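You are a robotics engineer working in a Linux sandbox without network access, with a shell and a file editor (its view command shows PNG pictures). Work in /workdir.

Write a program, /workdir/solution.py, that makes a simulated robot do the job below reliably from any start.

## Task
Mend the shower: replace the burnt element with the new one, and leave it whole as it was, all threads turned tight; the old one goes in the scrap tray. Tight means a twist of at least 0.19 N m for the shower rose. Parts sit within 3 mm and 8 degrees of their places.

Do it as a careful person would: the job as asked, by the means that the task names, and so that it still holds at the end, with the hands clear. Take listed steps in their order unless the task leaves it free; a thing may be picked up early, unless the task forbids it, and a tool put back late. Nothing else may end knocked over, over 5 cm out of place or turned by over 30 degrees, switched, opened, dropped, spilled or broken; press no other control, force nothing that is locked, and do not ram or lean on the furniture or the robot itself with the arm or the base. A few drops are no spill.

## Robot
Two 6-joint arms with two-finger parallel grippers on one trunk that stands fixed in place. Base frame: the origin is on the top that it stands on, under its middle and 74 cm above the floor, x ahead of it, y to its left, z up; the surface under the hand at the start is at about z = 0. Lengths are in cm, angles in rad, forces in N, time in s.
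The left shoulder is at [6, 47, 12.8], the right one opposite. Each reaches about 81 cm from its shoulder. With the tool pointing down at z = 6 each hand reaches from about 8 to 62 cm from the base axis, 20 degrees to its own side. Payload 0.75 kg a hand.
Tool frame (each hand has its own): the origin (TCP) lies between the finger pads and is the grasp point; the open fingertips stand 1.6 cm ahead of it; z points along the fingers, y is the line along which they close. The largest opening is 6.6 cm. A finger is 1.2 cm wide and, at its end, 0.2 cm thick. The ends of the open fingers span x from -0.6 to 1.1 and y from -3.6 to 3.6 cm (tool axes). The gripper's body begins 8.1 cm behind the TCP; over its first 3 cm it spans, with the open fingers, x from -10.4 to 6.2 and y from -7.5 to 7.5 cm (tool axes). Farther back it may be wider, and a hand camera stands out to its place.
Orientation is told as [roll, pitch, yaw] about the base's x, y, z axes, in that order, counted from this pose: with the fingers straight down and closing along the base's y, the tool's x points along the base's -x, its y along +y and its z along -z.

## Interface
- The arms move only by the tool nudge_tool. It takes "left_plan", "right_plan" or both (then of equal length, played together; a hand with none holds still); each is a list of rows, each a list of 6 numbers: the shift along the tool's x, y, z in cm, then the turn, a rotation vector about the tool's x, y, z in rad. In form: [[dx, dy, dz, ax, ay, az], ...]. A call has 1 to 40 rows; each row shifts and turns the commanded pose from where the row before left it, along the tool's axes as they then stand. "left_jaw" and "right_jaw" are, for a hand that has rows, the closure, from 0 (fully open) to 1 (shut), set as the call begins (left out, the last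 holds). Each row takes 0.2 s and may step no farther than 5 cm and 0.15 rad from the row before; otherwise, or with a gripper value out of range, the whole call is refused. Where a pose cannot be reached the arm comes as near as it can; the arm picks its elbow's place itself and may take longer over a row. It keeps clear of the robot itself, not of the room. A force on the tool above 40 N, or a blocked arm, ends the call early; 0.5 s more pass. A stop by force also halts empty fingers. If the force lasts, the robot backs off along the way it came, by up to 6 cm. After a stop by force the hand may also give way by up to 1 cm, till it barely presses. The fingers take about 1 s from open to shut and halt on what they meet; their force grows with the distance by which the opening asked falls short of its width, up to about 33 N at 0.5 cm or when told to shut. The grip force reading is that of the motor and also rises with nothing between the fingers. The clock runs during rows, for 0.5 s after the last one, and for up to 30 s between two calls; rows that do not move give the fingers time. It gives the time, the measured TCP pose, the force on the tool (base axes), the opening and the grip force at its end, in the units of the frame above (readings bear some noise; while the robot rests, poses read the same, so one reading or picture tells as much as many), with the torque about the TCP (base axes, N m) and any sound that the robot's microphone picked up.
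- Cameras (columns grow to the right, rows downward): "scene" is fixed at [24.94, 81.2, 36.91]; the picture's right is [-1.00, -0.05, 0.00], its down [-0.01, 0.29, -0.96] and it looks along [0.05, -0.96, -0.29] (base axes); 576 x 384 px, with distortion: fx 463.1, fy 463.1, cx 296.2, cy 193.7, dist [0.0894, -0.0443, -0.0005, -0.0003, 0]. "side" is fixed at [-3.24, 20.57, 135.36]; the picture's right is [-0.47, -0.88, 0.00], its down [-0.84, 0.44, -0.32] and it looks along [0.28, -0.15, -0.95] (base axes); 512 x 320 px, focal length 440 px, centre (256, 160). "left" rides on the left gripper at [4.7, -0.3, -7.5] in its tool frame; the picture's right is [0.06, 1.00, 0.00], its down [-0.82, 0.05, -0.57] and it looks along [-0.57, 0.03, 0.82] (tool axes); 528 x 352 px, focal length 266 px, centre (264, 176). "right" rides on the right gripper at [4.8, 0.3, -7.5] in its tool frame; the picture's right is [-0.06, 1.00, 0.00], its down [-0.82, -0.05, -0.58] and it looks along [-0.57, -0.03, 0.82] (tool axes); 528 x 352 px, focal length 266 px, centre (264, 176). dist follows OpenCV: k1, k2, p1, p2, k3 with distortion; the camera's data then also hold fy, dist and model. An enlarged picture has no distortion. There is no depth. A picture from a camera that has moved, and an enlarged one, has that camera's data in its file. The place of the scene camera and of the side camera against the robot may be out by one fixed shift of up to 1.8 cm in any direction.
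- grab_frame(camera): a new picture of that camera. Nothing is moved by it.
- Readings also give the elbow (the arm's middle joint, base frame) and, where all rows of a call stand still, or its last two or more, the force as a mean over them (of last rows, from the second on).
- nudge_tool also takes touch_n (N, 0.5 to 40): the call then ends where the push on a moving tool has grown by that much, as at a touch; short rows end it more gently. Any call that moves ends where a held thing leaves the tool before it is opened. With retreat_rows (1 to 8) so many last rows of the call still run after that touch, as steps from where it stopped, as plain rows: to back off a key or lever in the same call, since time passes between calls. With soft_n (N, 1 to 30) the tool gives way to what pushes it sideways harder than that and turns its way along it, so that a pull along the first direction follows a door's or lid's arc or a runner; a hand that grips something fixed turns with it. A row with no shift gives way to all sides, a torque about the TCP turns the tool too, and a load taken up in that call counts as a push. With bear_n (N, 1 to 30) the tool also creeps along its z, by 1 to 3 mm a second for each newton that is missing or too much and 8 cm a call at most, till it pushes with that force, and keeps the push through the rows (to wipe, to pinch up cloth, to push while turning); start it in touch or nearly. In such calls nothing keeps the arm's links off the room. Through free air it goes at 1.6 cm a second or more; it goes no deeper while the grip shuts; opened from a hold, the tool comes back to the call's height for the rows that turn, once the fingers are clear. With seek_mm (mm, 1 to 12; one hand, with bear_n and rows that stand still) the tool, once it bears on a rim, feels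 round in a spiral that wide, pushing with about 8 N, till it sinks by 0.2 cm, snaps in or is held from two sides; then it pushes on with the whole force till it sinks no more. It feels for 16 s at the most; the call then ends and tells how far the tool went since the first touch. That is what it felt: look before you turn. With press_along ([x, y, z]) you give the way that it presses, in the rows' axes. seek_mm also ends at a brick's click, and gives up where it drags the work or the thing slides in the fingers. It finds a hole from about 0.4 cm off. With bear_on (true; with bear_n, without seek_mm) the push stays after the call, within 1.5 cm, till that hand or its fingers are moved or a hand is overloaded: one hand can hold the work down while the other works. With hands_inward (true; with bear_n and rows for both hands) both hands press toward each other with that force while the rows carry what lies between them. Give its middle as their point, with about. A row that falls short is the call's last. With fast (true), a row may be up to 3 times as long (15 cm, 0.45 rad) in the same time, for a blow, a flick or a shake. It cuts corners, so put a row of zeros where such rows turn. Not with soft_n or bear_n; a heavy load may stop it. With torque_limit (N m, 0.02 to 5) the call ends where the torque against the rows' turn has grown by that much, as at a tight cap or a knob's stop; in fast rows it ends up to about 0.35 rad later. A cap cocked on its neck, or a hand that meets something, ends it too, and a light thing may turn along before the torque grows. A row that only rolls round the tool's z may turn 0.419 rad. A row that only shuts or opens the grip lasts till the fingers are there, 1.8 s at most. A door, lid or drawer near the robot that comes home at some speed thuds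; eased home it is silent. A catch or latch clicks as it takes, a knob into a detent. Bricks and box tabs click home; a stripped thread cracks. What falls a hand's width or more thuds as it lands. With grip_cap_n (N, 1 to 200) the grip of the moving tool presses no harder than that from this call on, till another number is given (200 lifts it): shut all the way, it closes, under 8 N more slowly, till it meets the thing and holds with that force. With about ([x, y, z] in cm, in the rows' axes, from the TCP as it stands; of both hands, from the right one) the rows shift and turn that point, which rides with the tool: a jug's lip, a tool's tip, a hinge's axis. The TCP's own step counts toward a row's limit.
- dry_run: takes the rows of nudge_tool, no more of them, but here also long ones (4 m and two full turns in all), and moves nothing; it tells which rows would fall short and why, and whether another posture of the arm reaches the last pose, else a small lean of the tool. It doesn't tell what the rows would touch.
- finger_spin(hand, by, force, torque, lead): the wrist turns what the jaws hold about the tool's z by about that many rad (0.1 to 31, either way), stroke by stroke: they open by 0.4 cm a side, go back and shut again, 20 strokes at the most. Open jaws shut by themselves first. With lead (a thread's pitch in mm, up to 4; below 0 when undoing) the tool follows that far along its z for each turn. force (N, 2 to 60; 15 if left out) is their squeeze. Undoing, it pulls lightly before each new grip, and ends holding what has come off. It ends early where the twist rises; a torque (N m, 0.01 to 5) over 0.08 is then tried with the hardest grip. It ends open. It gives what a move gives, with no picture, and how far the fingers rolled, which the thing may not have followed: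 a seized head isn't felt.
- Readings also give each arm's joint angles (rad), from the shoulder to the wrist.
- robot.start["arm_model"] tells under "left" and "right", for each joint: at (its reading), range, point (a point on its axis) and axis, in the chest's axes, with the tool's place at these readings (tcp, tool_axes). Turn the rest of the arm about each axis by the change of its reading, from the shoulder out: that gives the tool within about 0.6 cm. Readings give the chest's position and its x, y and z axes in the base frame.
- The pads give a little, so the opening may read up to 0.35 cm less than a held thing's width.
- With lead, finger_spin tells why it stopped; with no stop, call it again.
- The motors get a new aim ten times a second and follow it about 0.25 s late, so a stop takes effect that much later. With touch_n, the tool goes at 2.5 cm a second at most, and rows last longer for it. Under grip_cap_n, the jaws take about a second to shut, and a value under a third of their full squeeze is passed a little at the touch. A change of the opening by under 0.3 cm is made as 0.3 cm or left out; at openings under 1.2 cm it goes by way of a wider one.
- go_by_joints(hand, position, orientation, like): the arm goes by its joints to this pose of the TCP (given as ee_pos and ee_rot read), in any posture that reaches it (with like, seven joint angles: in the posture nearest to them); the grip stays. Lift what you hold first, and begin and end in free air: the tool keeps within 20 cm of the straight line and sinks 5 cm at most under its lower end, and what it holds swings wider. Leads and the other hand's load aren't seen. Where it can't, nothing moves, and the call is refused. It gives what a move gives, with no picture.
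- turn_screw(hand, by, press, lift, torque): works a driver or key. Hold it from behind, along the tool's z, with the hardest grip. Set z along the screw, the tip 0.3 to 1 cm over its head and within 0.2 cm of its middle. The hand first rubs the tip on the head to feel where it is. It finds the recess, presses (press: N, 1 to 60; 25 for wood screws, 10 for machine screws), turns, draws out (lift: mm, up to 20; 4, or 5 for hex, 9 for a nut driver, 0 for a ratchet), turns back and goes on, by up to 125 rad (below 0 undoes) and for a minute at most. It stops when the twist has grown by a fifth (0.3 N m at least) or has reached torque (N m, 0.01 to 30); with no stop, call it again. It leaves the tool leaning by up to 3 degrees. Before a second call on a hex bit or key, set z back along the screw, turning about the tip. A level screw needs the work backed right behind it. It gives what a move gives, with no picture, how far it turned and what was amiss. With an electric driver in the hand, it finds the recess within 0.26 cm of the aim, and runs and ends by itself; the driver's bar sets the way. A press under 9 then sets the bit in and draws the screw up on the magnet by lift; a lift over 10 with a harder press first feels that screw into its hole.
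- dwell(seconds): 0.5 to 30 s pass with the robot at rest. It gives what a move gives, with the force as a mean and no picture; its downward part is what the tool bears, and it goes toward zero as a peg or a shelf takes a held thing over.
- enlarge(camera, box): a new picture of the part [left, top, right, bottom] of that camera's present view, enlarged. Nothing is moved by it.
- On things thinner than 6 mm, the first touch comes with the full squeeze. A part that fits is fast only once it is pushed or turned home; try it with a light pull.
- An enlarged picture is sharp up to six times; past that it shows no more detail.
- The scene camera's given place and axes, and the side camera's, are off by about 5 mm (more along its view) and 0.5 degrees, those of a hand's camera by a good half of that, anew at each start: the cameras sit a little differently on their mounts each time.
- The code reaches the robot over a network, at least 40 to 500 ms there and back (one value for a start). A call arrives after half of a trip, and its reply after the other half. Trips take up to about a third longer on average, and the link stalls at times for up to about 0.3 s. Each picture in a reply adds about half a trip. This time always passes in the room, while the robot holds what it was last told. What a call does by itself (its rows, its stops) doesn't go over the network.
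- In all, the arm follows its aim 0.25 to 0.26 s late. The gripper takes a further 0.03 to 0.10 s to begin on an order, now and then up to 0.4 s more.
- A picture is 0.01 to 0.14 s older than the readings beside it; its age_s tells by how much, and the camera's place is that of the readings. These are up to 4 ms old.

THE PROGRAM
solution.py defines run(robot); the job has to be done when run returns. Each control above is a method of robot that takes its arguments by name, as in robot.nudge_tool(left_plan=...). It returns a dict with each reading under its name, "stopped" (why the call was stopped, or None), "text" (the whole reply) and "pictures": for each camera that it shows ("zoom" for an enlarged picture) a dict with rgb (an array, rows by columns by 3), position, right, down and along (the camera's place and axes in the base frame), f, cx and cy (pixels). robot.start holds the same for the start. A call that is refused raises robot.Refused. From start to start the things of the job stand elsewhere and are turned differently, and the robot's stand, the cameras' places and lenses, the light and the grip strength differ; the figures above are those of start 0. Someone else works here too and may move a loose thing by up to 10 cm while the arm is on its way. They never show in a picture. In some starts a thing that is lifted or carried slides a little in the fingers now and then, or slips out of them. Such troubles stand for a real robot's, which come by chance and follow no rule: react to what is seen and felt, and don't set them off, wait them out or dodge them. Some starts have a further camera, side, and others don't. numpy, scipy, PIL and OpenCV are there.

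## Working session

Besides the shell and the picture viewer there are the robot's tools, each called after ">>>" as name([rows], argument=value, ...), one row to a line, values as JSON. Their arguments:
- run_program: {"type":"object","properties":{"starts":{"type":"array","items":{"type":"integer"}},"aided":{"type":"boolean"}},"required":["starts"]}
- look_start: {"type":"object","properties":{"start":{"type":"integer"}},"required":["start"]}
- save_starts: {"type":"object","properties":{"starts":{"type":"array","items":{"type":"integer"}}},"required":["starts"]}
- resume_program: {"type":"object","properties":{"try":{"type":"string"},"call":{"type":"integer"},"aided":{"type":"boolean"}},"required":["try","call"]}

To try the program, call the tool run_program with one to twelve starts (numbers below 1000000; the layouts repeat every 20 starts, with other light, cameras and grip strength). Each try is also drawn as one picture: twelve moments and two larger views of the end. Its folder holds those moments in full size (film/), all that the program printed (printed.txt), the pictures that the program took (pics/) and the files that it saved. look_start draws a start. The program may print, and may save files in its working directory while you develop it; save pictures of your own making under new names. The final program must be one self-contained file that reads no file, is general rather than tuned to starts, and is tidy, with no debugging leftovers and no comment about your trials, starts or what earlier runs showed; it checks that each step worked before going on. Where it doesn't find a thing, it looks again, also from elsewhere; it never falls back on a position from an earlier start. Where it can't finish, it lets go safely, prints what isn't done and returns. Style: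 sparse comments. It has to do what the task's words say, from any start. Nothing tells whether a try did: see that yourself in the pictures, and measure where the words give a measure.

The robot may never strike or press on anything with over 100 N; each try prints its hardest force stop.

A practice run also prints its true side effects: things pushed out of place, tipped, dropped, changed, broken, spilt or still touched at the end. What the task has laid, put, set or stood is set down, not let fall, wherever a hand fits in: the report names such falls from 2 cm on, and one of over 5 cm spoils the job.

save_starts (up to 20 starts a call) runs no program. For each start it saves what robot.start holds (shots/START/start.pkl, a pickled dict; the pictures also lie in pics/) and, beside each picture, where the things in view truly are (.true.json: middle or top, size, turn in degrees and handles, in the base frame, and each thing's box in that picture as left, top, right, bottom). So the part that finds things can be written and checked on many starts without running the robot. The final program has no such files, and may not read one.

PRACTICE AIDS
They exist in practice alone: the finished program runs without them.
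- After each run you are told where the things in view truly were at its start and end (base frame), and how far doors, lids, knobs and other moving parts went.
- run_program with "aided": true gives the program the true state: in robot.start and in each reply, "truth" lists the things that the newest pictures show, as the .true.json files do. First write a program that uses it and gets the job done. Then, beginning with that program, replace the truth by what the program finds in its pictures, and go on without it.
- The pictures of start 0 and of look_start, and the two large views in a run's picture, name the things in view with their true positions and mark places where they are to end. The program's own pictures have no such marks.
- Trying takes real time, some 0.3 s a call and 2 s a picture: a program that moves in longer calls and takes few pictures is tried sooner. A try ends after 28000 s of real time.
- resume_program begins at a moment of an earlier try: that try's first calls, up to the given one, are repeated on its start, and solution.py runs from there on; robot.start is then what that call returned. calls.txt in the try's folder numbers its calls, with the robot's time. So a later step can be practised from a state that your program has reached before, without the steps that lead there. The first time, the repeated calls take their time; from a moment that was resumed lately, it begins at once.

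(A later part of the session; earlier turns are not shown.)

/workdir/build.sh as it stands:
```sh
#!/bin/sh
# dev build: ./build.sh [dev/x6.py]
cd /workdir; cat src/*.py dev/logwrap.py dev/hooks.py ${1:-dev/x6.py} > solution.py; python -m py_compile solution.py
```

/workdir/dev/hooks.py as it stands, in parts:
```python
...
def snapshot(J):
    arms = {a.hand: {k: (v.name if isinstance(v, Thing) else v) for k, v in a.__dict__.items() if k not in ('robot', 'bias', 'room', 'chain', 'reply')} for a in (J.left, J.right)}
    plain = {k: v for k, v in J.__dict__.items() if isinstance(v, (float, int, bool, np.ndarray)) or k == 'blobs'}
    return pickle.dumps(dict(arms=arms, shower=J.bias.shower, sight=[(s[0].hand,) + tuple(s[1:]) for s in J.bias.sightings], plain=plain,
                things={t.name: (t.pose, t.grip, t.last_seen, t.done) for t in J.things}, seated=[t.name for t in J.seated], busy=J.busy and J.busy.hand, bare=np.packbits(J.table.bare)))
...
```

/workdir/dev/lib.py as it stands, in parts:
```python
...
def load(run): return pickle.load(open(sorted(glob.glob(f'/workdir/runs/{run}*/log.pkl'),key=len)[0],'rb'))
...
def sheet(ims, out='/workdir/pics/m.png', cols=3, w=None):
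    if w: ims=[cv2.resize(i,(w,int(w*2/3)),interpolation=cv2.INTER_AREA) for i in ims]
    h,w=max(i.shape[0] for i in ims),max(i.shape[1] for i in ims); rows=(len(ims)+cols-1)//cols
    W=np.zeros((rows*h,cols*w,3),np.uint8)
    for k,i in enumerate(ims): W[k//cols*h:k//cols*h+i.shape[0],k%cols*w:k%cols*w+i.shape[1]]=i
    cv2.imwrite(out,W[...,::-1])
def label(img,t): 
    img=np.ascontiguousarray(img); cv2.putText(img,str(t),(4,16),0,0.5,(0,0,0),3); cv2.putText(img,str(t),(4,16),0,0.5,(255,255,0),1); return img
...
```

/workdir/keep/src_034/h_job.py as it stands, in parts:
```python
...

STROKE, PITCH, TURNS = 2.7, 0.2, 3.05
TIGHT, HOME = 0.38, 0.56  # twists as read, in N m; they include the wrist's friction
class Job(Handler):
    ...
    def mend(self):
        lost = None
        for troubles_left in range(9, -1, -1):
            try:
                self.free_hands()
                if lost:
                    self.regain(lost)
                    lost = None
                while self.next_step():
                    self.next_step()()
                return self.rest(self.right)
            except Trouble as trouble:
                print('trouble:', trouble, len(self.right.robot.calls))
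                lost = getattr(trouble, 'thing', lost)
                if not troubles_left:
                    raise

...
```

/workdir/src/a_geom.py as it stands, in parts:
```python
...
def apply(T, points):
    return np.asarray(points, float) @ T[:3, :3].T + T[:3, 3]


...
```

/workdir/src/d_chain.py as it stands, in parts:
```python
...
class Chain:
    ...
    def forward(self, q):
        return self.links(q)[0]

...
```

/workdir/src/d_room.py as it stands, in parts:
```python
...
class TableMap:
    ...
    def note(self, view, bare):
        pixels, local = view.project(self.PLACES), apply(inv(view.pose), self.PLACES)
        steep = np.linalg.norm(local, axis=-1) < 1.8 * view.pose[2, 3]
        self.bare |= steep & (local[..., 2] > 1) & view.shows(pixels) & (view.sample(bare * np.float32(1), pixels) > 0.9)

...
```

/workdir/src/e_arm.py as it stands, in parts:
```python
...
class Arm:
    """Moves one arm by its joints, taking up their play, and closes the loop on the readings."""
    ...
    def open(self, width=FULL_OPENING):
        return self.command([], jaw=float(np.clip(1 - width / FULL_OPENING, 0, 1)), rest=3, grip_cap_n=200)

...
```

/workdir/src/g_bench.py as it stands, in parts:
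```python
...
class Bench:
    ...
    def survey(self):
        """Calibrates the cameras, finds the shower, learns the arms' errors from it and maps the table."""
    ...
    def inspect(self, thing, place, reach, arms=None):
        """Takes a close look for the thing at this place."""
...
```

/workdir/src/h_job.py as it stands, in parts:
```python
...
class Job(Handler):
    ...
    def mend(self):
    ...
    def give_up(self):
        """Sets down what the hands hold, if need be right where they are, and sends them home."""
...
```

>>> run_program(starts=[211,212,213,214,215,216,217,218,219,228,229,221], aided=true)

```text
start 211: the program ran to its end; ended at 669 s after 436 calls; force stops 0; side effects: none; picture: runs/035_start211/film.png
truly, at the start (base frame, cm): new element middle [17.3, -9.3, 1.0], turned 96.0 degrees; shower rose middle [36.5, -15.0, 11.1], turned -90.0 degrees; shower scrap top [36.5, 18.0, 0.4], turned -90.0 degrees; shower leaflet middle [64.2, -16.0, 13.3], turned -93.0 degrees; slotted block middle [35.0, 2.0, 0.8], turned -90.0 degrees; scrap tray middle [36.5, 18.0, 1.5], turned -90.0 degrees
truly, at the end (base frame, cm): new element middle [36.5, -15.0, 10.5], turned 89.0 degrees; shower rose middle [36.5, -15.0, 11.1], turned 87.0 degrees; burnt element middle [37.2, 18.4, 1.4], turned -137.0 degrees; shower scrap top [36.5, 18.0, 0.4], turned -90.0 degrees; scrap tray middle [36.5, 18.0, 1.5], turned -90.0 degrees; slotted block middle [35.0, 2.0, 0.8], turned -90.0 degrees
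rose off [-0.008 -0.016  0.017  0.003 -0.005 -0.   ] 0.8490566037735849 0.7960526315789473
real 514 s

start 212: the program ran to its end; ended at 747 s after 424 calls; force stops 0; side effects: none; picture: runs/035_start212/film.png
truly, at the start (base frame, cm): new element middle [26.9, 2.0, 1.0], turned 38.0 degrees; shower rose middle [36.5, -10.0, 11.1], turned -90.0 degrees; shower scrap top [36.5, 23.0, 0.4], turned -90.0 degrees; slotted block middle [35.0, 7.0, 0.8], turned -90.0 degrees; scrap tray middle [36.5, 23.0, 1.5], turned -90.0 degrees; shower leaflet middle [63.5, -13.7, 13.3], turned -100.0 degrees
truly, at the end (base frame, cm): new element middle [36.5, -10.0, 10.5], turned 90.0 degrees; heating cup middle [36.5, -10.0, 10.7], turned -94.0 degrees; shower rose middle [36.5, -10.0, 11.1], turned 85.0 degrees; burnt element middle [36.9, 23.8, 1.4], turned -132.0 degrees; shower scrap top [36.5, 23.0, 0.4], turned -90.0 degrees; scrap tray middle [36.5, 23.0, 1.5], turned -90.0 degrees; slotted block middle [35.0, 7.0, 0.8], turned -90.0 degrees
rose off [-0.007  0.004  0.016  0.003 -0.004 -0.   ] 0.9636363636363636 0.8104575163398693
real 566 s

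start 213: the program ran to its end; ended at 789 s after 432 calls; force stops 0; side effects: none; picture: runs/035_start213/film.png
truly, at the start (base frame, cm): new element middle [25.4, 0.1, 1.0], turned 127.0 degrees; shower rose middle [36.5, -15.0, 11.1], turned -90.0 degrees; shower scrap top [36.5, 18.0, 0.4], turned -90.0 degrees; slotted block middle [35.0, 2.0, 0.8], turned -90.0 degrees; scrap tray middle [36.5, 18.0, 1.5], turned -90.0 degrees; shower leaflet middle [64.3, -5.1, 13.3], turned -86.0 degrees
truly, at the end (base frame, cm): new element middle [36.5, -15.0, 10.5], turned 90.0 degrees; heating cup middle [36.5, -15.0, 10.7], turned -103.0 degrees; shower rose middle [36.5, -15.0, 11.1], turned 91.0 degrees; burnt element middle [37.3, 18.7, 1.4], turned -138.0 degrees; shower scrap top [36.5, 18.0, 0.4], turned -90.0 degrees; scrap tray middle [36.5, 18.0, 1.5], turned -90.0 degrees; slotted block middle [35.0, 2.0, 0.8], turned -90.0 degrees
rose off [-0.013 -0.015  0.011 -0.002  0.    -0.   ] 0.8490566037735849 0.8223684210526315
real 582 s

start 214: the program ran to its end; ended at 590 s after 372 calls; force stops 0; side effects: none; picture: runs/035_start214/film.png
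truly, at the start (base frame, cm): new element middle [12.2, -5.7, 1.0], turned 169.0 degrees; shower rose middle [26.5, -5.0, 11.1], turned -90.0 degrees; shower scrap top [26.5, 28.0, 0.4], turned -90.0 degrees; slotted block middle [25.0, 12.0, 0.8], turned -90.0 degrees; scrap tray middle [26.5, 28.0, 1.5], turned -90.0 degrees; shower leaflet middle [55.5, -1.6, 13.3], turned -90.0 degrees
truly, at the end (base frame, cm): new element middle [26.5, -5.0, 10.6], turned 92.0 degrees; shower rose middle [26.5, -5.0, 11.1], turned 67.0 degrees; burnt element middle [26.5, 27.5, 1.6], turned 143.0 degrees; shower scrap top [26.5, 28.0, 0.4], turned -90.0 degrees; scrap tray middle [26.5, 28.0, 1.5], turned -90.0 degrees; slotted block middle [25.0, 12.0, 0.8], turned -90.0 degrees
rose off [-0.021  0.007  0.076  0.015 -0.006 -0.   ] 0.85 0.7763157894736842
real 466 s

start 215: the program ran to its end; ended at 608 s after 392 calls; force stops 0; side effects: none; picture: runs/035_start215/film.png
truly, at the start (base frame, cm): new element middle [48.3, 6.3, 1.0], turned -73.0 degrees; shower rose middle [36.5, -15.0, 11.1], turned -90.0 degrees; shower scrap top [36.5, 18.0, 0.4], turned -90.0 degrees; slotted block middle [35.0, 2.0, 0.8], turned -90.0 degrees; scrap tray middle [36.5, 18.0, 1.5], turned -90.0 degrees; shower leaflet middle [64.8, -13.6, 13.3], turned -85.0 degrees
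truly, at the end (base frame, cm): new element middle [36.5, -15.0, 10.5], turned 90.0 degrees; shower rose middle [36.5, -15.0, 11.1], turned 92.0 degrees; burnt element middle [36.7, 18.6, 1.4], turned -136.0 degrees; shower scrap top [36.5, 18.0, 0.4], turned -90.0 degrees; scrap tray middle [36.5, 18.0, 1.5], turned -90.0 degrees; slotted block middle [35.0, 2.0, 0.8], turned -90.0 degrees
rose off [-0.01  -0.013  0.016  0.003 -0.001  0.   ] 0.8928571428571429 0.8092105263157895
real 465 s

start 216: the program ran to its end; ended at 692 s after 411 calls; force stops 0; side effects: none; picture: runs/035_start216/film.png
truly, at the start (base frame, cm): new element middle [34.4, -5.5, 1.0], turned 100.0 degrees; shower rose middle [36.5, -15.0, 11.1], turned -90.0 degrees; shower scrap top [36.5, 18.0, 0.4], turned -90.0 degrees; slotted block middle [35.0, 2.0, 0.8], turned -90.0 degrees; scrap tray middle [36.5, 18.0, 1.5], turned -90.0 degrees; shower leaflet middle [66.6, -17.4, 13.3], turned -88.0 degrees
truly, at the end (base frame, cm): new element middle [36.5, -15.0, 10.5], turned 90.0 degrees; shower rose middle [36.5, -15.0, 11.1], turned 89.0 degrees; burnt element middle [36.1, 17.6, 1.6], turned 137.0 degrees; shower scrap top [36.5, 18.0, 0.4], turned -90.0 degrees; scrap tray middle [36.5, 18.0, 1.5], turned -90.0 degrees; slotted block middle [35.0, 2.0, 0.8], turned -90.0 degrees
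rose off [-0.002 -0.009  0.039  0.005 -0.007  0.   ] 0.9272727272727272 0.8026315789473685
real 514 s

start 217: the program ran to its end; ended at 773 s after 463 calls; force stops 0; side effects: none; picture: runs/035_start217/film.png
truly, at the start (base frame, cm): new element middle [25.1, -4.9, 1.0], turned -112.0 degrees; shower rose middle [36.5, -10.0, 11.1], turned -90.0 degrees; shower scrap top [36.5, 23.0, 0.4], turned -90.0 degrees; slotted block middle [35.0, 7.0, 0.8], turned -90.0 degrees; scrap tray middle [36.5, 23.0, 1.5], turned -90.0 degrees; shower leaflet middle [62.2, -21.1, 13.3], turned -98.0 degrees
truly, at the end (base frame, cm): new element middle [36.5, -10.0, 10.5], turned 86.0 degrees; heating cup middle [36.5, -10.0, 10.7], turned -86.0 degrees; shower rose middle [36.5, -10.0, 11.1], turned 79.0 degrees; burnt element middle [36.7, 23.4, 1.4], turned -131.0 degrees; shower scrap top [36.5, 23.0, 0.4], turned -90.0 degrees; scrap tray middle [36.5, 23.0, 1.5], turned -90.0 degrees; slotted block middle [35.0, 7.0, 0.8], turned -90.0 degrees; shower leaflet middle [62.2, -21.1, 13.3], turned -98.0 degrees
trouble: lost the rose 341
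rose off [-0.012  0.002  0.04   0.006 -0.005 -0.   ] 0.9298245614035088 0.7960526315789473
real 566 s

start 218: the program ran to its end; ended at 881 s after 434 calls; force stops 0; side effects: none; picture: runs/035_start218/film.png
truly, at the start (base frame, cm): new element middle [23.5, -14.0, 1.0], turned 56.0 degrees; shower rose middle [36.5, -15.0, 11.1], turned -90.0 degrees; shower scrap top [36.5, 18.0, 0.4], turned -90.0 degrees; shower leaflet middle [65.5, -25.4, 13.3], turned -88.0 degrees; scrap tray middle [36.5, 18.0, 1.5], turned -90.0 degrees; slotted block middle [35.0, 2.0, 0.8], turned -90.0 degrees
truly, at the end (base frame, cm): new element middle [36.5, -15.0, 10.5], turned 90.0 degrees; shower rose middle [36.5, -15.0, 11.1], turned 87.0 degrees; burnt element middle [36.8, 18.5, 1.4], turned -136.0 degrees; shower scrap top [36.5, 18.0, 0.4], turned -90.0 degrees; scrap tray middle [36.5, 18.0, 1.5], turned -90.0 degrees; slotted block middle [35.0, 2.0, 0.8], turned -90.0 degrees; shower leaflet middle [65.5, -25.4, 13.3], turned -88.0 degrees
rose off [ 0.005 -0.022  0.045  0.005 -0.006  0.   ] 0.9038461538461539 0.8223684210526315
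real 640 s

start 219: the program ran to its end; ended at 796 s after 433 calls; force stops 0; side effects: none; picture: runs/035_start219/film.png
truly, at the start (base frame, cm): new element middle [29.1, 1.4, 1.0], turned -1.0 degrees; shower rose middle [36.5, -5.0, 11.1], turned -90.0 degrees; shower scrap top [36.5, 28.0, 0.4], turned -90.0 degrees; slotted block middle [35.0, 12.0, 0.8], turned -90.0 degrees; scrap tray middle [36.5, 28.0, 1.5], turned -90.0 degrees; shower leaflet middle [61.5, 1.8, 13.3], turned -84.0 degrees
truly, at the end (base frame, cm): new element middle [36.5, -5.0, 10.5], turned 91.0 degrees; heating cup middle [36.5, -5.0, 10.7], turned -93.0 degrees; shower rose middle [36.5, -5.0, 11.1], turned 30.0 degrees; burnt element middle [36.9, 28.0, 1.4], turned -134.0 degrees; shower scrap top [36.5, 28.0, 0.4], turned -90.0 degrees; scrap tray middle [36.5, 28.0, 1.5], turned -90.0 degrees; slotted block middle [35.0, 12.0, 0.8], turned -90.0 degrees
rose off [-0.021  0.002  0.021  0.004 -0.003 -0.   ] 0.8870967741935484 0.7894736842105263
real 581 s

start 228: the program ran to its end; ended at 664 s after 423 calls; force stops 0; side effects: none; picture: runs/035_start228/film.png
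truly, at the start (base frame, cm): new element middle [45.8, 1.1, 1.0], turned 77.0 degrees; shower rose middle [36.5, -15.0, 11.1], turned -90.0 degrees; shower scrap top [36.5, 18.0, 0.4], turned -90.0 degrees; slotted block middle [35.0, 2.0, 0.8], turned -90.0 degrees; scrap tray middle [36.5, 18.0, 1.5], turned -90.0 degrees; shower leaflet middle [63.3, -21.2, 13.3], turned -95.0 degrees
truly, at the end (base frame, cm): new element middle [36.5, -15.0, 10.5], turned 90.0 degrees; shower rose middle [36.5, -15.0, 11.1], turned 80.0 degrees; burnt element middle [37.1, 18.3, 1.4], turned -139.0 degrees; shower scrap top [36.5, 18.0, 0.4], turned -90.0 degrees; scrap tray middle [36.5, 18.0, 1.5], turned -90.0 degrees; slotted block middle [35.0, 2.0, 0.8], turned -90.0 degrees; shower leaflet middle [63.3, -21.2, 13.3], turned -95.0 degrees
rose off [ 0.011 -0.011  0.054  0.008 -0.01   0.   ] 0.875 0.7843137254901961
real 519 s

start 229: the program ran to its end; ended at 728 s after 432 calls; force stops 0; side effects: none; picture: runs/035_start229/film.png
truly, at the start (base frame, cm): new element middle [35.0, -5.0, 1.0], turned 99.0 degrees; shower rose middle [36.5, -15.0, 11.1], turned -90.0 degrees; shower scrap top [36.5, 18.0, 0.4], turned -90.0 degrees; slotted block middle [35.0, 2.0, 0.8], turned -90.0 degrees; shower leaflet middle [62.8, -19.8, 13.3], turned -86.0 degrees; scrap tray middle [36.5, 18.0, 1.5], turned -90.0 degrees
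truly, at the end (base frame, cm): new element middle [36.5, -15.0, 10.5], turned 89.0 degrees; shower rose middle [36.5, -15.0, 11.1], turned 93.0 degrees; burnt element middle [37.1, 18.3, 1.4], turned -136.0 degrees; shower scrap top [36.5, 18.0, 0.4], turned -90.0 degrees; scrap tray middle [36.5, 18.0, 1.5], turned -90.0 degrees; slotted block middle [35.0, 2.0, 0.8], turned -90.0 degrees; shower leaflet middle [62.8, -19.8, 13.3], turned -86.0 degrees
rose off [-0.007 -0.002  0.067  0.01  -0.011  0.   ] 0.8947368421052632 0.7368421052631579
real 544 s

start 221: the program ran to its end; ended at 709 s after 407 calls; force stops 0; side effects: none; picture: runs/035_start221/film.png
truly, at the start (base frame, cm): new element middle [33.7, 2.2, 1.0], turned -113.0 degrees; shower rose middle [26.5, -10.0, 11.1], turned -90.0 degrees; shower scrap top [26.5, 23.0, 0.4], turned -90.0 degrees; slotted block middle [25.0, 7.0, 0.8], turned -90.0 degrees; scrap tray middle [26.5, 23.0, 1.5], turned -90.0 degrees; shower leaflet middle [53.6, -1.3, 13.3], turned -81.0 degrees
truly, at the end (base frame, cm): new element middle [26.5, -10.0, 10.5], turned 89.0 degrees; shower rose middle [26.5, -10.0, 11.1], turned 7.0 degrees; burnt element middle [26.6, 23.0, 1.6], turned 137.0 degrees; shower scrap top [26.5, 23.0, 0.4], turned -90.0 degrees; scrap tray middle [26.5, 23.0, 1.5], turned -90.0 degrees; slotted block middle [25.0, 7.0, 0.8], turned -90.0 degrees
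rose off [-0.018 -0.008  0.026  0.004 -0.001 -0.   ] 0.896551724137931 0.7973856209150327
real 527 s
```

```bash
cd /workdir
cat > dev/x9.py <<'E'
# test harness: lets the held thing go once, part of the way through a carry
import fcntl, inspect
SCENES = [('rose', 0, 0.5), ('cup', 0, 0.5), ('burnt element', 0, 0.4), ('new element', 1, 0.5), ('cup', 1, 0.5), ('rose', 1, 0.5),
          ('rose', 0, 0.05), ('cup', 0, 0.05), ('burnt element', 0, 0.03), ('new element', 1, 0.97), ('cup', 1, 0.85), ('new element', 1, 0.75)]
def inject(J, scene):
    name, back, share = scene; orig = Arm.command; state = dict(armed=True)
    def command(self, aims, *a, **k):
        names = [f.function for f in inspect.stack()[1:8]]
        if state['armed'] and self.held and self.held.name == name and 'travel' in names and 'relay' not in names and (J.burnt.done == bool(back)):
            state['armed'] = False; path = [self.aim] + aims
            fine = np.vstack([np.linspace(u, v, 20) for u, v in zip(path, path[1:])]); P = np.array([self.chain.forward(q)[:3, 3] for q in fine])
            s = np.r_[0, np.cumsum(np.linalg.norm(np.diff(P[:, :2], axis=0), axis=1))]; i = int(np.searchsorted(s, share * s[-1]))
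            orig(self, path[1:i // 20 + 1] + [fine[i]])
            print('DROP', scene, 'at call', len(ROBOT.calls), apply(self.pose @ self.held.grip, self.held.middle).round(1))
            for jaw in (0.0, 1.0): r = ROBOT.nudge_tool(**{self.hand + '_plan': [[0.0] * 6] * 6, self.hand + '_jaw': jaw})
            orig(self, [])
        return orig(self, aims, *a, **k)
    Arm.command = command
def explore(robot):
    with open('/tmp/inject_n', 'a+') as f:
        fcntl.flock(f, fcntl.LOCK_EX); f.seek(0); n = len(f.read()); f.write('x')
    J = Job(robot); inject(J, SCENES[n % len(SCENES)]); print('scene', n, SCENES[n % len(SCENES)])
    try: J.survey(); J.mend()
    except Trouble as t:
        print('GAVE UP', len(robot.calls), t); robot.note(snap=snapshot(J), step='trouble'); J.give_up()
E
rm -f /tmp/inject_n; sed -i 's/range(9, -1, -1)/range(TRIES, -1, -1)/; s/^STROKE, PITCH, TURNS = 2.7, 0.2, 3.05/STROKE, PITCH, TURNS, TRIES = 2.7, 0.2, 3.05, 9/' src/h_job.py; echo 'TRIES = 3' >> dev/x9.py; ./build.sh dev/x9.py
```

```text
(no output)
```

>>> run_program(starts=[300,301,302,303,304,305,306,307,310,311,312,313], aided=true)

```text
start 300: the program ran to its end; ended at 971 s after 666 calls; force stops 0; side effects: none; picture: runs/036_start300/film.png
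truly, at the start (base frame, cm): new element middle [22.0, -1.0, 1.0], turned 143.0 degrees; shower rose middle [36.5, -10.0, 11.1], turned -90.0 degrees; shower scrap top [36.5, 23.0, 0.4], turned -90.0 degrees; slotted block middle [35.0, 7.0, 0.8], turned -90.0 degrees; scrap tray middle [36.5, 23.0, 1.5], turned -90.0 degrees; shower leaflet middle [62.1, -23.1, 13.3], turned -100.0 degrees
truly, at the end (base frame, cm): new element middle [36.5, -10.0, 10.5], turned 88.0 degrees; heating cup middle [36.5, -10.0, 10.7], turned -96.0 degrees; shower rose middle [44.2, -38.2, 3.8], turned 62.0 degrees; burnt element middle [36.6, 23.7, 1.4], turned -131.0 degrees; shower scrap top [36.5, 23.0, 0.4], turned -90.0 degrees; scrap tray middle [36.5, 23.0, 1.5], turned -90.0 degrees; slotted block middle [35.0, 7.0, 0.8], turned -90.0 degrees; shower leaflet middle [62.2, -23.1, 13.3], turned -100.0 degrees
scene 5 ('rose', 1, 0.5)
DROP ('rose', 1, 0.5) at call 379 [ 38.8 -19.7  21.2]
trouble: lost the rose 382
trouble: the rose was not found 480
trouble: the rose was not found 576
trouble: the rose was not found 664
GAVE UP 664 the rose was not found
real 688 s

start 301: the program ran to its end; ended at 972 s after 500 calls; force stops 0; side effects: none; picture: runs/036_start301/film.png
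truly, at the start (base frame, cm): new element middle [33.7, 2.2, 1.0], turned -113.0 degrees; shower rose middle [26.5, -10.0, 11.1], turned -90.0 degrees; shower scrap top [26.5, 23.0, 0.4], turned -90.0 degrees; slotted block middle [25.0, 7.0, 0.8], turned -90.0 degrees; scrap tray middle [26.5, 23.0, 1.5], turned -90.0 degrees; shower leaflet middle [53.6, -1.3, 13.3], turned -81.0 degrees
truly, at the end (base frame, cm): new element middle [26.5, -10.0, 10.5], turned 89.0 degrees; heating cup middle [26.5, -10.0, 10.7], turned 47.0 degrees; shower rose middle [26.5, -10.0, 11.1], turned 160.0 degrees; burnt element middle [27.1, 23.3, 1.4], turned -140.0 degrees; shower scrap top [26.5, 23.0, 0.4], turned -90.0 degrees; scrap tray middle [26.5, 23.0, 1.5], turned -90.0 degrees; slotted block middle [25.0, 7.0, 0.8], turned -90.0 degrees
scene 1 ('cup', 0, 0.5)
DROP ('cup', 0, 0.5) at call 123 [ 37.3 -22.5  14.4]
trouble: lost the cup 126
rose off [-0.013 -0.001  0.017  0.003 -0.002 -0.   ] 0.8947368421052632 0.7973856209150327
real 693 s

start 302: the program ran to its end; ended at 661 s after 336 calls; force stops 0; side effects: none; picture: runs/036_start302/film.png
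truly, at the start (base frame, cm): new element middle [21.1, -10.2, 1.0], turned 51.0 degrees; shower rose middle [36.5, -15.0, 11.1], turned -90.0 degrees; shower scrap top [36.5, 18.0, 0.4], turned -90.0 degrees; slotted block middle [35.0, 2.0, 0.8], turned -90.0 degrees; scrap tray middle [36.5, 18.0, 1.5], turned -90.0 degrees; shower leaflet middle [65.7, -21.7, 13.3], turned -88.0 degrees
truly, at the end (base frame, cm): new element middle [36.5, -15.0, 10.5], turned 90.0 degrees; heating cup middle [36.5, -15.0, 10.7], turned -91.0 degrees; shower rose middle [42.1, -28.3, 3.8], turned 85.0 degrees; burnt element middle [37.4, 18.3, 1.4], turned -137.0 degrees; shower scrap top [36.6, 18.1, 0.4], turned -90.0 degrees; scrap tray middle [36.6, 18.1, 1.5], turned -90.0 degrees; slotted block middle [35.0, 2.0, 0.8], turned -90.0 degrees
scene 0 ('rose', 0, 0.5)
DROP ('rose', 0, 0.5) at call 94 [ 42.8 -24.3  19.1]
trouble: lost the rose 97
trouble: no clear way for the right arm 334
trouble: no clear way for the right arm 334
trouble: no clear way for the right arm 334
GAVE UP 334 no clear way for the right arm
real 482 s

start 303: the program ran to its end; ended at 953 s after 523 calls; force stops 0; side effects: none; picture: runs/036_start303/film.png
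truly, at the start (base frame, cm): new element middle [19.6, 2.2, 1.0], turned -38.0 degrees; shower rose middle [36.5, -5.0, 11.1], turned -90.0 degrees; shower scrap top [36.5, 28.0, 0.4], turned -90.0 degrees; slotted block middle [35.0, 12.0, 0.8], turned -90.0 degrees; scrap tray middle [36.5, 28.0, 1.5], turned -90.0 degrees; shower leaflet middle [64.4, 1.3, 13.3], turned -99.0 degrees
truly, at the end (base frame, cm): new element middle [36.5, -5.0, 10.5], turned 90.0 degrees; shower rose middle [36.5, -5.0, 11.1], turned -34.0 degrees; burnt element middle [36.5, 27.9, 1.4], turned 58.0 degrees; shower scrap top [36.4, 27.7, 0.4], turned -90.0 degrees; scrap tray middle [36.4, 27.7, 1.5], turned -90.0 degrees; slotted block middle [34.9, 12.2, 0.8], turned -90.0 degrees
scene 8 ('burnt element', 0, 0.03)
DROP ('burnt element', 0, 0.03) at call 172 [37.1 -3.5 18.9]
trouble: lost the burnt element 175
rose off [-0.012  0.005  0.05   0.005 -0.006 -0.   ] 0.9333333333333333 0.756578947368421
real 681 s

start 304: the program ran to its end; ended at 957 s after 503 calls; force stops 0; side effects: none; picture: runs/036_start304/film.png
truly, at the start (base frame, cm): new element middle [29.3, -6.2, 1.0], turned 88.0 degrees; shower rose middle [36.5, -15.0, 11.1], turned -90.0 degrees; shower scrap top [36.5, 18.0, 0.4], turned -90.0 degrees; slotted block middle [35.0, 2.0, 0.8], turned -90.0 degrees; shower leaflet middle [63.3, -10.7, 13.3], turned -95.0 degrees; scrap tray middle [36.5, 18.0, 1.5], turned -90.0 degrees
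truly, at the end (base frame, cm): new element middle [36.5, -15.0, 10.5], turned 91.0 degrees; shower rose middle [36.5, -15.0, 11.1], turned 91.0 degrees; burnt element middle [36.7, 17.9, 1.6], turned -44.0 degrees; shower scrap top [36.5, 18.0, 0.4], turned -90.0 degrees; scrap tray middle [36.5, 18.0, 1.5], turned -90.0 degrees; slotted block middle [35.0, 2.0, 0.8], turned -90.0 degrees
scene 2 ('burnt element', 0, 0.4)
DROP ('burnt element', 0, 0.4) at call 164 [32.5 -3.7 17.2]
trouble: lost the burnt element 167
rose off [-0.015 -0.009  0.024  0.002 -0.003 -0.   ] 0.8596491228070176 0.7894736842105263
real 671 s

start 305: the program ran to its end; ended at 848 s after 519 calls; force stops 0; side effects: none; picture: runs/036_start305/film.png
truly, at the start (base frame, cm): new element middle [37.8, 3.8, 1.0], turned 161.0 degrees; shower rose middle [26.5, -15.0, 11.1], turned -90.0 degrees; shower scrap top [26.5, 18.0, 0.4], turned -90.0 degrees; slotted block middle [25.0, 2.0, 0.8], turned -90.0 degrees; scrap tray middle [26.5, 18.0, 1.5], turned -90.0 degrees; shower leaflet middle [55.6, -11.2, 13.3], turned -86.0 degrees
truly, at the end (base frame, cm): new element middle [26.5, -15.0, 10.5], turned -89.0 degrees; shower rose middle [26.5, -15.0, 11.1], turned 100.0 degrees; burnt element middle [26.4, 17.6, 1.6], turned 119.0 degrees; shower scrap top [26.5, 18.0, 0.4], turned -90.0 degrees; scrap tray middle [26.5, 18.0, 1.5], turned -90.0 degrees; slotted block middle [25.0, 2.0, 0.8], turned -90.0 degrees; shower leaflet middle [55.6, -11.2, 13.3], turned -86.0 degrees
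scene 11 ('new element', 1, 0.75)
DROP ('new element', 1, 0.75) at call 244 [ 23.  -15.7  13.8]
trouble: lost the new element 247
trouble: lost the rose 426
rose off [-0.019  0.008  0.059  0.011 -0.005 -0.   ] 0.9285714285714286 0.7516339869281046
real 637 s

start 306: the program ran to its end; ended at 976 s after 526 calls; force stops 0; side effects: none; picture: runs/036_start306/film.png
truly, at the start (base frame, cm): new element middle [20.6, -7.5, 1.0], turned 35.0 degrees; shower rose middle [36.5, -15.0, 11.1], turned -90.0 degrees; shower scrap top [36.5, 18.0, 0.4], turned -90.0 degrees; slotted block middle [35.0, 2.0, 0.8], turned -90.0 degrees; scrap tray middle [36.5, 18.0, 1.5], turned -90.0 degrees; shower leaflet middle [61.2, -24.0, 13.3], turned -103.0 degrees
truly, at the end (base frame, cm): new element middle [36.5, -15.0, 10.5], turned 89.0 degrees; shower rose middle [36.5, -15.0, 11.1], turned 13.0 degrees; burnt element middle [37.0, 18.6, 1.4], turned -133.0 degrees; shower scrap top [36.5, 18.0, 0.4], turned -90.0 degrees; scrap tray middle [36.5, 18.0, 1.5], turned -90.0 degrees; shower leaflet middle [61.2, -24.0, 13.3], turned -103.0 degrees; slotted block middle [35.0, 2.0, 0.8], turned -90.0 degrees
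scene 10 ('cup', 1, 0.85)
DROP ('cup', 1, 0.85) at call 298 [ 34.6 -17.1  21. ]
trouble: lost the cup 301
rose off [ 0.007 -0.011  0.089  0.01  -0.015 -0.   ] 0.8363636363636363 0.7712418300653595
real 675 s

start 307: the program ran to its end; ended at 864 s after 534 calls; force stops 0; side effects: none; picture: runs/036_start307/film.png
truly, at the start (base frame, cm): new element middle [42.3, 4.9, 1.0], turned -92.0 degrees; shower rose middle [36.5, -15.0, 11.1], turned -90.0 degrees; shower scrap top [36.5, 18.0, 0.4], turned -90.0 degrees; slotted block middle [35.0, 2.0, 0.8], turned -90.0 degrees; scrap tray middle [36.5, 18.0, 1.5], turned -90.0 degrees; shower leaflet middle [62.0, -11.8, 13.3], turned -95.0 degrees
truly, at the end (base frame, cm): new element middle [50.8, 0.1, 1.0], turned -9.0 degrees; heating cup middle [23.7, -31.6, 3.2], turned -90.0 degrees; shower rose middle [36.9, -35.7, 3.6], turned -89.0 degrees; burnt element middle [36.7, 18.5, 1.4], turned -136.0 degrees; shower scrap top [36.5, 18.0, 0.4], turned -90.0 degrees; scrap tray middle [36.5, 18.0, 1.5], turned -90.0 degrees; slotted block middle [35.0, 2.0, 0.8], turned -90.0 degrees
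scene 3 ('new element', 1, 0.5)
DROP ('new element', 1, 0.5) at call 211 [40.8 -6.8 15.1]
trouble: lost the new element 214
trouble: the new element was not found 322
trouble: the new element was not found 424
trouble: the new element was not found 532
GAVE UP 532 the new element was not found
real 637 s

start 310: the program ran to its end; ended at 920 s after 464 calls; force stops 0; side effects: none; picture: runs/036_start310/film.png
truly, at the start (base frame, cm): new element middle [16.1, -8.9, 1.0], turned 127.0 degrees; shower rose middle [31.5, -10.0, 11.1], turned -90.0 degrees; shower scrap top [31.5, 23.0, 0.4], turned -90.0 degrees; slotted block middle [30.0, 7.0, 0.8], turned -90.0 degrees; shower leaflet middle [56.6, -14.6, 13.3], turned -98.0 degrees; scrap tray middle [31.5, 23.0, 1.5], turned -90.0 degrees
truly, at the end (base frame, cm): new element middle [31.5, -10.0, 10.5], turned 90.0 degrees; shower rose middle [31.5, -10.0, 11.1], turned 149.0 degrees; burnt element middle [32.3, 23.7, 1.4], turned -132.0 degrees; shower scrap top [31.5, 23.0, 0.4], turned -90.0 degrees; scrap tray middle [31.5, 23.0, 1.5], turned -90.0 degrees; slotted block middle [30.0, 7.0, 0.8], turned -90.0 degrees; shower leaflet middle [56.6, -14.6, 13.3], turned -98.0 degrees
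scene 6 ('rose', 0, 0.05)
DROP ('rose', 0, 0.05) at call 94 [ 31.1 -10.2  23.4]
trouble: lost the rose 97
rose off [-0.019 -0.009  0.098  0.011 -0.008  0.   ] 0.847457627118644 0.7894736842105263
real 637 s

start 311: the program ran to its end; ended at 798 s after 526 calls; force stops 0; side effects: none; picture: runs/036_start311/film.png
truly, at the start (base frame, cm): new element middle [17.3, -9.3, 1.0], turned 96.0 degrees; shower rose middle [36.5, -15.0, 11.1], turned -90.0 degrees; shower scrap top [36.5, 18.0, 0.4], turned -90.0 degrees; slotted block middle [35.0, 2.0, 0.8], turned -90.0 degrees; shower leaflet middle [64.2, -16.0, 13.3], turned -93.0 degrees; scrap tray middle [36.5, 18.0, 1.5], turned -90.0 degrees
truly, at the end (base frame, cm): new element middle [36.5, -15.0, 10.5], turned 89.0 degrees; shower rose middle [36.5, -15.0, 11.1], turned 87.0 degrees; burnt element middle [36.0, 18.0, 1.6], turned 141.0 degrees; shower scrap top [36.5, 18.0, 0.4], turned -90.0 degrees; scrap tray middle [36.5, 18.0, 1.5], turned -90.0 degrees; slotted block middle [35.0, 2.0, 0.8], turned -90.0 degrees
scene 4 ('cup', 1, 0.5)
DROP ('cup', 1, 0.5) at call 297 [ 30.1 -21.6  14.3]
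trouble: lost the cup 300
rose off [-0.015 -0.017 -0.024 -0.001  0.001 -0.   ] 0.8727272727272727 0.7236842105263158
real 601 s

start 312: the program ran to its end; ended at 868 s after 536 calls; force stops 0; side effects: none; picture: runs/036_start312/film.png
truly, at the start (base frame, cm): new element middle [26.9, 2.1, 1.0], turned 38.0 degrees; shower rose middle [36.5, -10.0, 11.1], turned -90.0 degrees; shower scrap top [36.5, 23.0, 0.4], turned -90.0 degrees; slotted block middle [35.0, 7.0, 0.8], turned -90.0 degrees; scrap tray middle [36.5, 23.0, 1.5], turned -90.0 degrees; shower leaflet middle [63.5, -13.7, 13.3], turned -100.0 degrees
truly, at the end (base frame, cm): new element middle [36.5, -10.0, 10.5], turned 88.0 degrees; shower rose middle [36.5, -10.0, 11.1], turned 83.0 degrees; burnt element middle [37.2, 23.6, 1.4], turned -131.0 degrees; shower scrap top [36.6, 23.0, 0.4], turned -90.0 degrees; scrap tray middle [36.6, 23.0, 1.5], turned -90.0 degrees; slotted block middle [35.0, 7.0, 0.8], turned -90.0 degrees; shower leaflet middle [63.5, -13.7, 13.3], turned -100.0 degrees
scene 7 ('cup', 0, 0.05)
DROP ('cup', 0, 0.05) at call 132 [ 35.9 -12.5  22.7]
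trouble: lost the cup 135
rose off [-0.012  0.002  0.056  0.006 -0.007 -0.   ] 0.9661016949152542 0.7894736842105263
real 642 s

start 313: the program ran to its end; ended at 840 s after 508 calls; force stops 0; side effects: none; picture: runs/036_start313/film.png
truly, at the start (base frame, cm): new element middle [25.4, 0.1, 1.0], turned 127.0 degrees; shower rose middle [36.5, -15.0, 11.1], turned -90.0 degrees; shower scrap top [36.5, 18.0, 0.4], turned -90.0 degrees; scrap tray middle [36.5, 18.0, 1.5], turned -90.0 degrees; slotted block middle [35.0, 2.0, 0.8], turned -90.0 degrees; shower leaflet middle [64.3, -5.1, 13.3], turned -86.0 degrees
truly, at the end (base frame, cm): new element middle [36.5, -15.0, 10.5], turned 90.0 degrees; heating cup middle [36.5, -15.0, 10.7], turned -91.0 degrees; shower rose middle [36.5, -15.0, 11.1], turned 108.0 degrees; burnt element middle [36.9, 18.7, 1.4], turned -137.0 degrees; shower scrap top [36.5, 18.0, 0.4], turned -90.0 degrees; scrap tray middle [36.5, 18.0, 1.5], turned -90.0 degrees; slotted block middle [35.0, 2.0, 0.8], turned -90.0 degrees
scene 9 ('new element', 1, 0.97)
DROP ('new element', 1, 0.97) at call 248 [ 35.8 -15.1  18.6]
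trouble: lost the new element 251
trouble: lost the rose 403
rose off [-0.012 -0.02   0.006  0.002 -0.002  0.   ] 0.8846153846153846 0.8157894736842105
real 600 s
```

```bash
cd /workdir
for s in 300:382:420 302:97:135 302:325:336 307:214:260; do IFS=: read r a b <<< "$s"; echo "== $r"; grep -v "see_shower\|> check_grip\|< check_grip\|> measure" runs/036_start$r/trace.txt | awk -v a=$a -v b=$b '$1>=a && $1<=b' | cut -c1-120 | head -34; done
python - <<'E'
exec(open('/workdir/dev/lib.py').read())
ims=[]
for rn,a,b,k in (('036_start300',382,480,(2,3,4,5)),('036_start302',97,135,(0,1,2,3)),('036_start307',214,260,(0,1,2,3))):
  L=load(rn); N=[n for n in L['notes'] if 'pose' in n and a<=n['n']<=b and n['tag']=='spot']
  for n in [N[i] for i in k if i<len(N)]:
        im=list(L['calls'][n['n']-1][2]['pictures'].values())[0]['rgb'].copy(); t=''
        for (fn,name,pose,sup,px),col in zip(n.get('fits',[]),[(255,0,255),(0,255,255)]):
            t+=f' {sup:.2f}'
            for p in px:
                u,v=np.rint(np.clip(p,-999,999)).astype(int)
                if 0<=u<im.shape[1] and 0<=v<im.shape[0]: im[v:v+2,u:u+2]=col
        ims.append(label(im,rn[-3:]+' '+str(n['n'])+t))
sheet(ims,cols=4,w=400)
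E
```

```text
== 300
382 > free_hands
382 > let_go right 
388 > regain rose
388 > find rose
388 > inspect rose  
390 spot rose sup 0.32 n 148 at [ 43.03 -10.18   2.34] off 
390 spot rose sup 0.42 n 95 at [ 36.16 -13.13   7.05] off 
392 spot rose sup 0.25 n 149 at [ 42.02 -15.35   0.26] off 
392 spot rose sup 0.40 n 86 at [ 39.31 -12.84   8.32] off 
392 < inspect 0.0 
392 > sweep 
409 > sweep 
== 302
97 > free_hands
97 > let_go right 
103 > regain rose
103 > find rose
103 > inspect rose  
105 spot rose sup 0.33 n 138 at [ 45.85 -19.14   0.21] off 
105 spot rose sup 0.67 n 99 at [ 42.78 -24.61   4.99] off 
107 spot rose sup 0.28 n 140 at [ 44.67 -20.83  -1.13] off 
107 spot rose sup 0.86 n 91 at [ 42.66 -24.66   5.39] off 
108 < inspect 1.0 
108 > take_cup_off
108 > take right cup 
122 !! right  pop [ 2.   1.8 -5.7] 4.09
122 > pull_out right 
122 > pull right 
124 < pull 1.0 
132 check_grip cup sup 0.87 n 102 at [ 37.08 -14.67  15.12] off [-0.031 -0.018 -0.138 -0.003  0.003 -0.   ]
132 > park right
132 > set_down right 
134 check_grip cup sup 0.95 n 103 at [ 42.86 -39.77   3.  ] off [ 0.012  0.019 -0.01   0.002  0.001  0.   ]
== 302
325 !! right  snap [ 9.4 10.7 18.5] 4.09
325 < force 1.0 
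327 check_grip cup sup 0.92 n 102 at [ 37.04 -14.81   7.59] off [ 0.072  0.081  0.039  0.01  -0.007  0.   ]
328 < measure [ 0.035  0.023 -0.015  0.007 -0.013  0.004] 
328 > let_go right 
334 > put_rose_back
334 > stand_up rose
334 > pick_lying right rose 
334 > take right rose  
334 > free_hands
334 > put_rose_back
334 > stand_up rose
334 > pick_lying right rose 
334 > take right rose  
334 > free_hands
334 > put_rose_back
334 > stand_up rose
334 > pick_lying right rose 
334 > take right rose  
334 > free_hands
== 307
214 > free_hands
214 > let_go right 
220 > regain new element
220 > find new element
220 > inspect new element  
222 spot new element sup 0.47 n 94 at [42.24 -8.3   0.78] off 
222 spot new element sup 0.25 n 113 at [36.13 -3.65  0.95] off 
222 spot new element sup 0.37 n 101 at [42.61 -8.59  3.28] off 
222 spot new element sup 0.26 n 113 at [36.46 -3.95  2.55] off 
224 spot new element sup 0.45 n 93 at [ 44.29 -12.07   4.17] off 
224 spot new element sup 0.43 n 110 at [ 42.66 -11.82   1.07] off 
224 spot new element sup 0.43 n 106 at [45.83 -3.97  5.83] off 
224 spot new element sup 0.54 n 111 at [45.08 -3.93  6.12] off 
224 < inspect 0.0 
224 > sweep 
241 > inspect new element  
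243 spot new element sup 0.54 n 96 at [36.91 20.59  2.47] off 
243 spot new element sup 0.51 n 110 at [36.92 19.63  2.46] off 
245 spot new element sup 0.55 n 102 at [35.97 20.68  3.09] off 
245 spot new element sup 0.46 n 108 at [36.07 20.71  2.71] off 
245 < inspect 0.0 
245 > inspect new element  
248 spot new element sup 0.42 n 111 at [35.43  1.67  2.05] off 
248 spot new element sup 0.39 n 113 at [36.62  0.48 -0.14] off 
250 spot new element sup 0.40 n 101 at [36.37 -3.34  0.81] off 
250 spot new element sup 0.48 n 105 at [37.04 -3.37  0.39] off 
250 < inspect 0.0 
250 > sweep 
```

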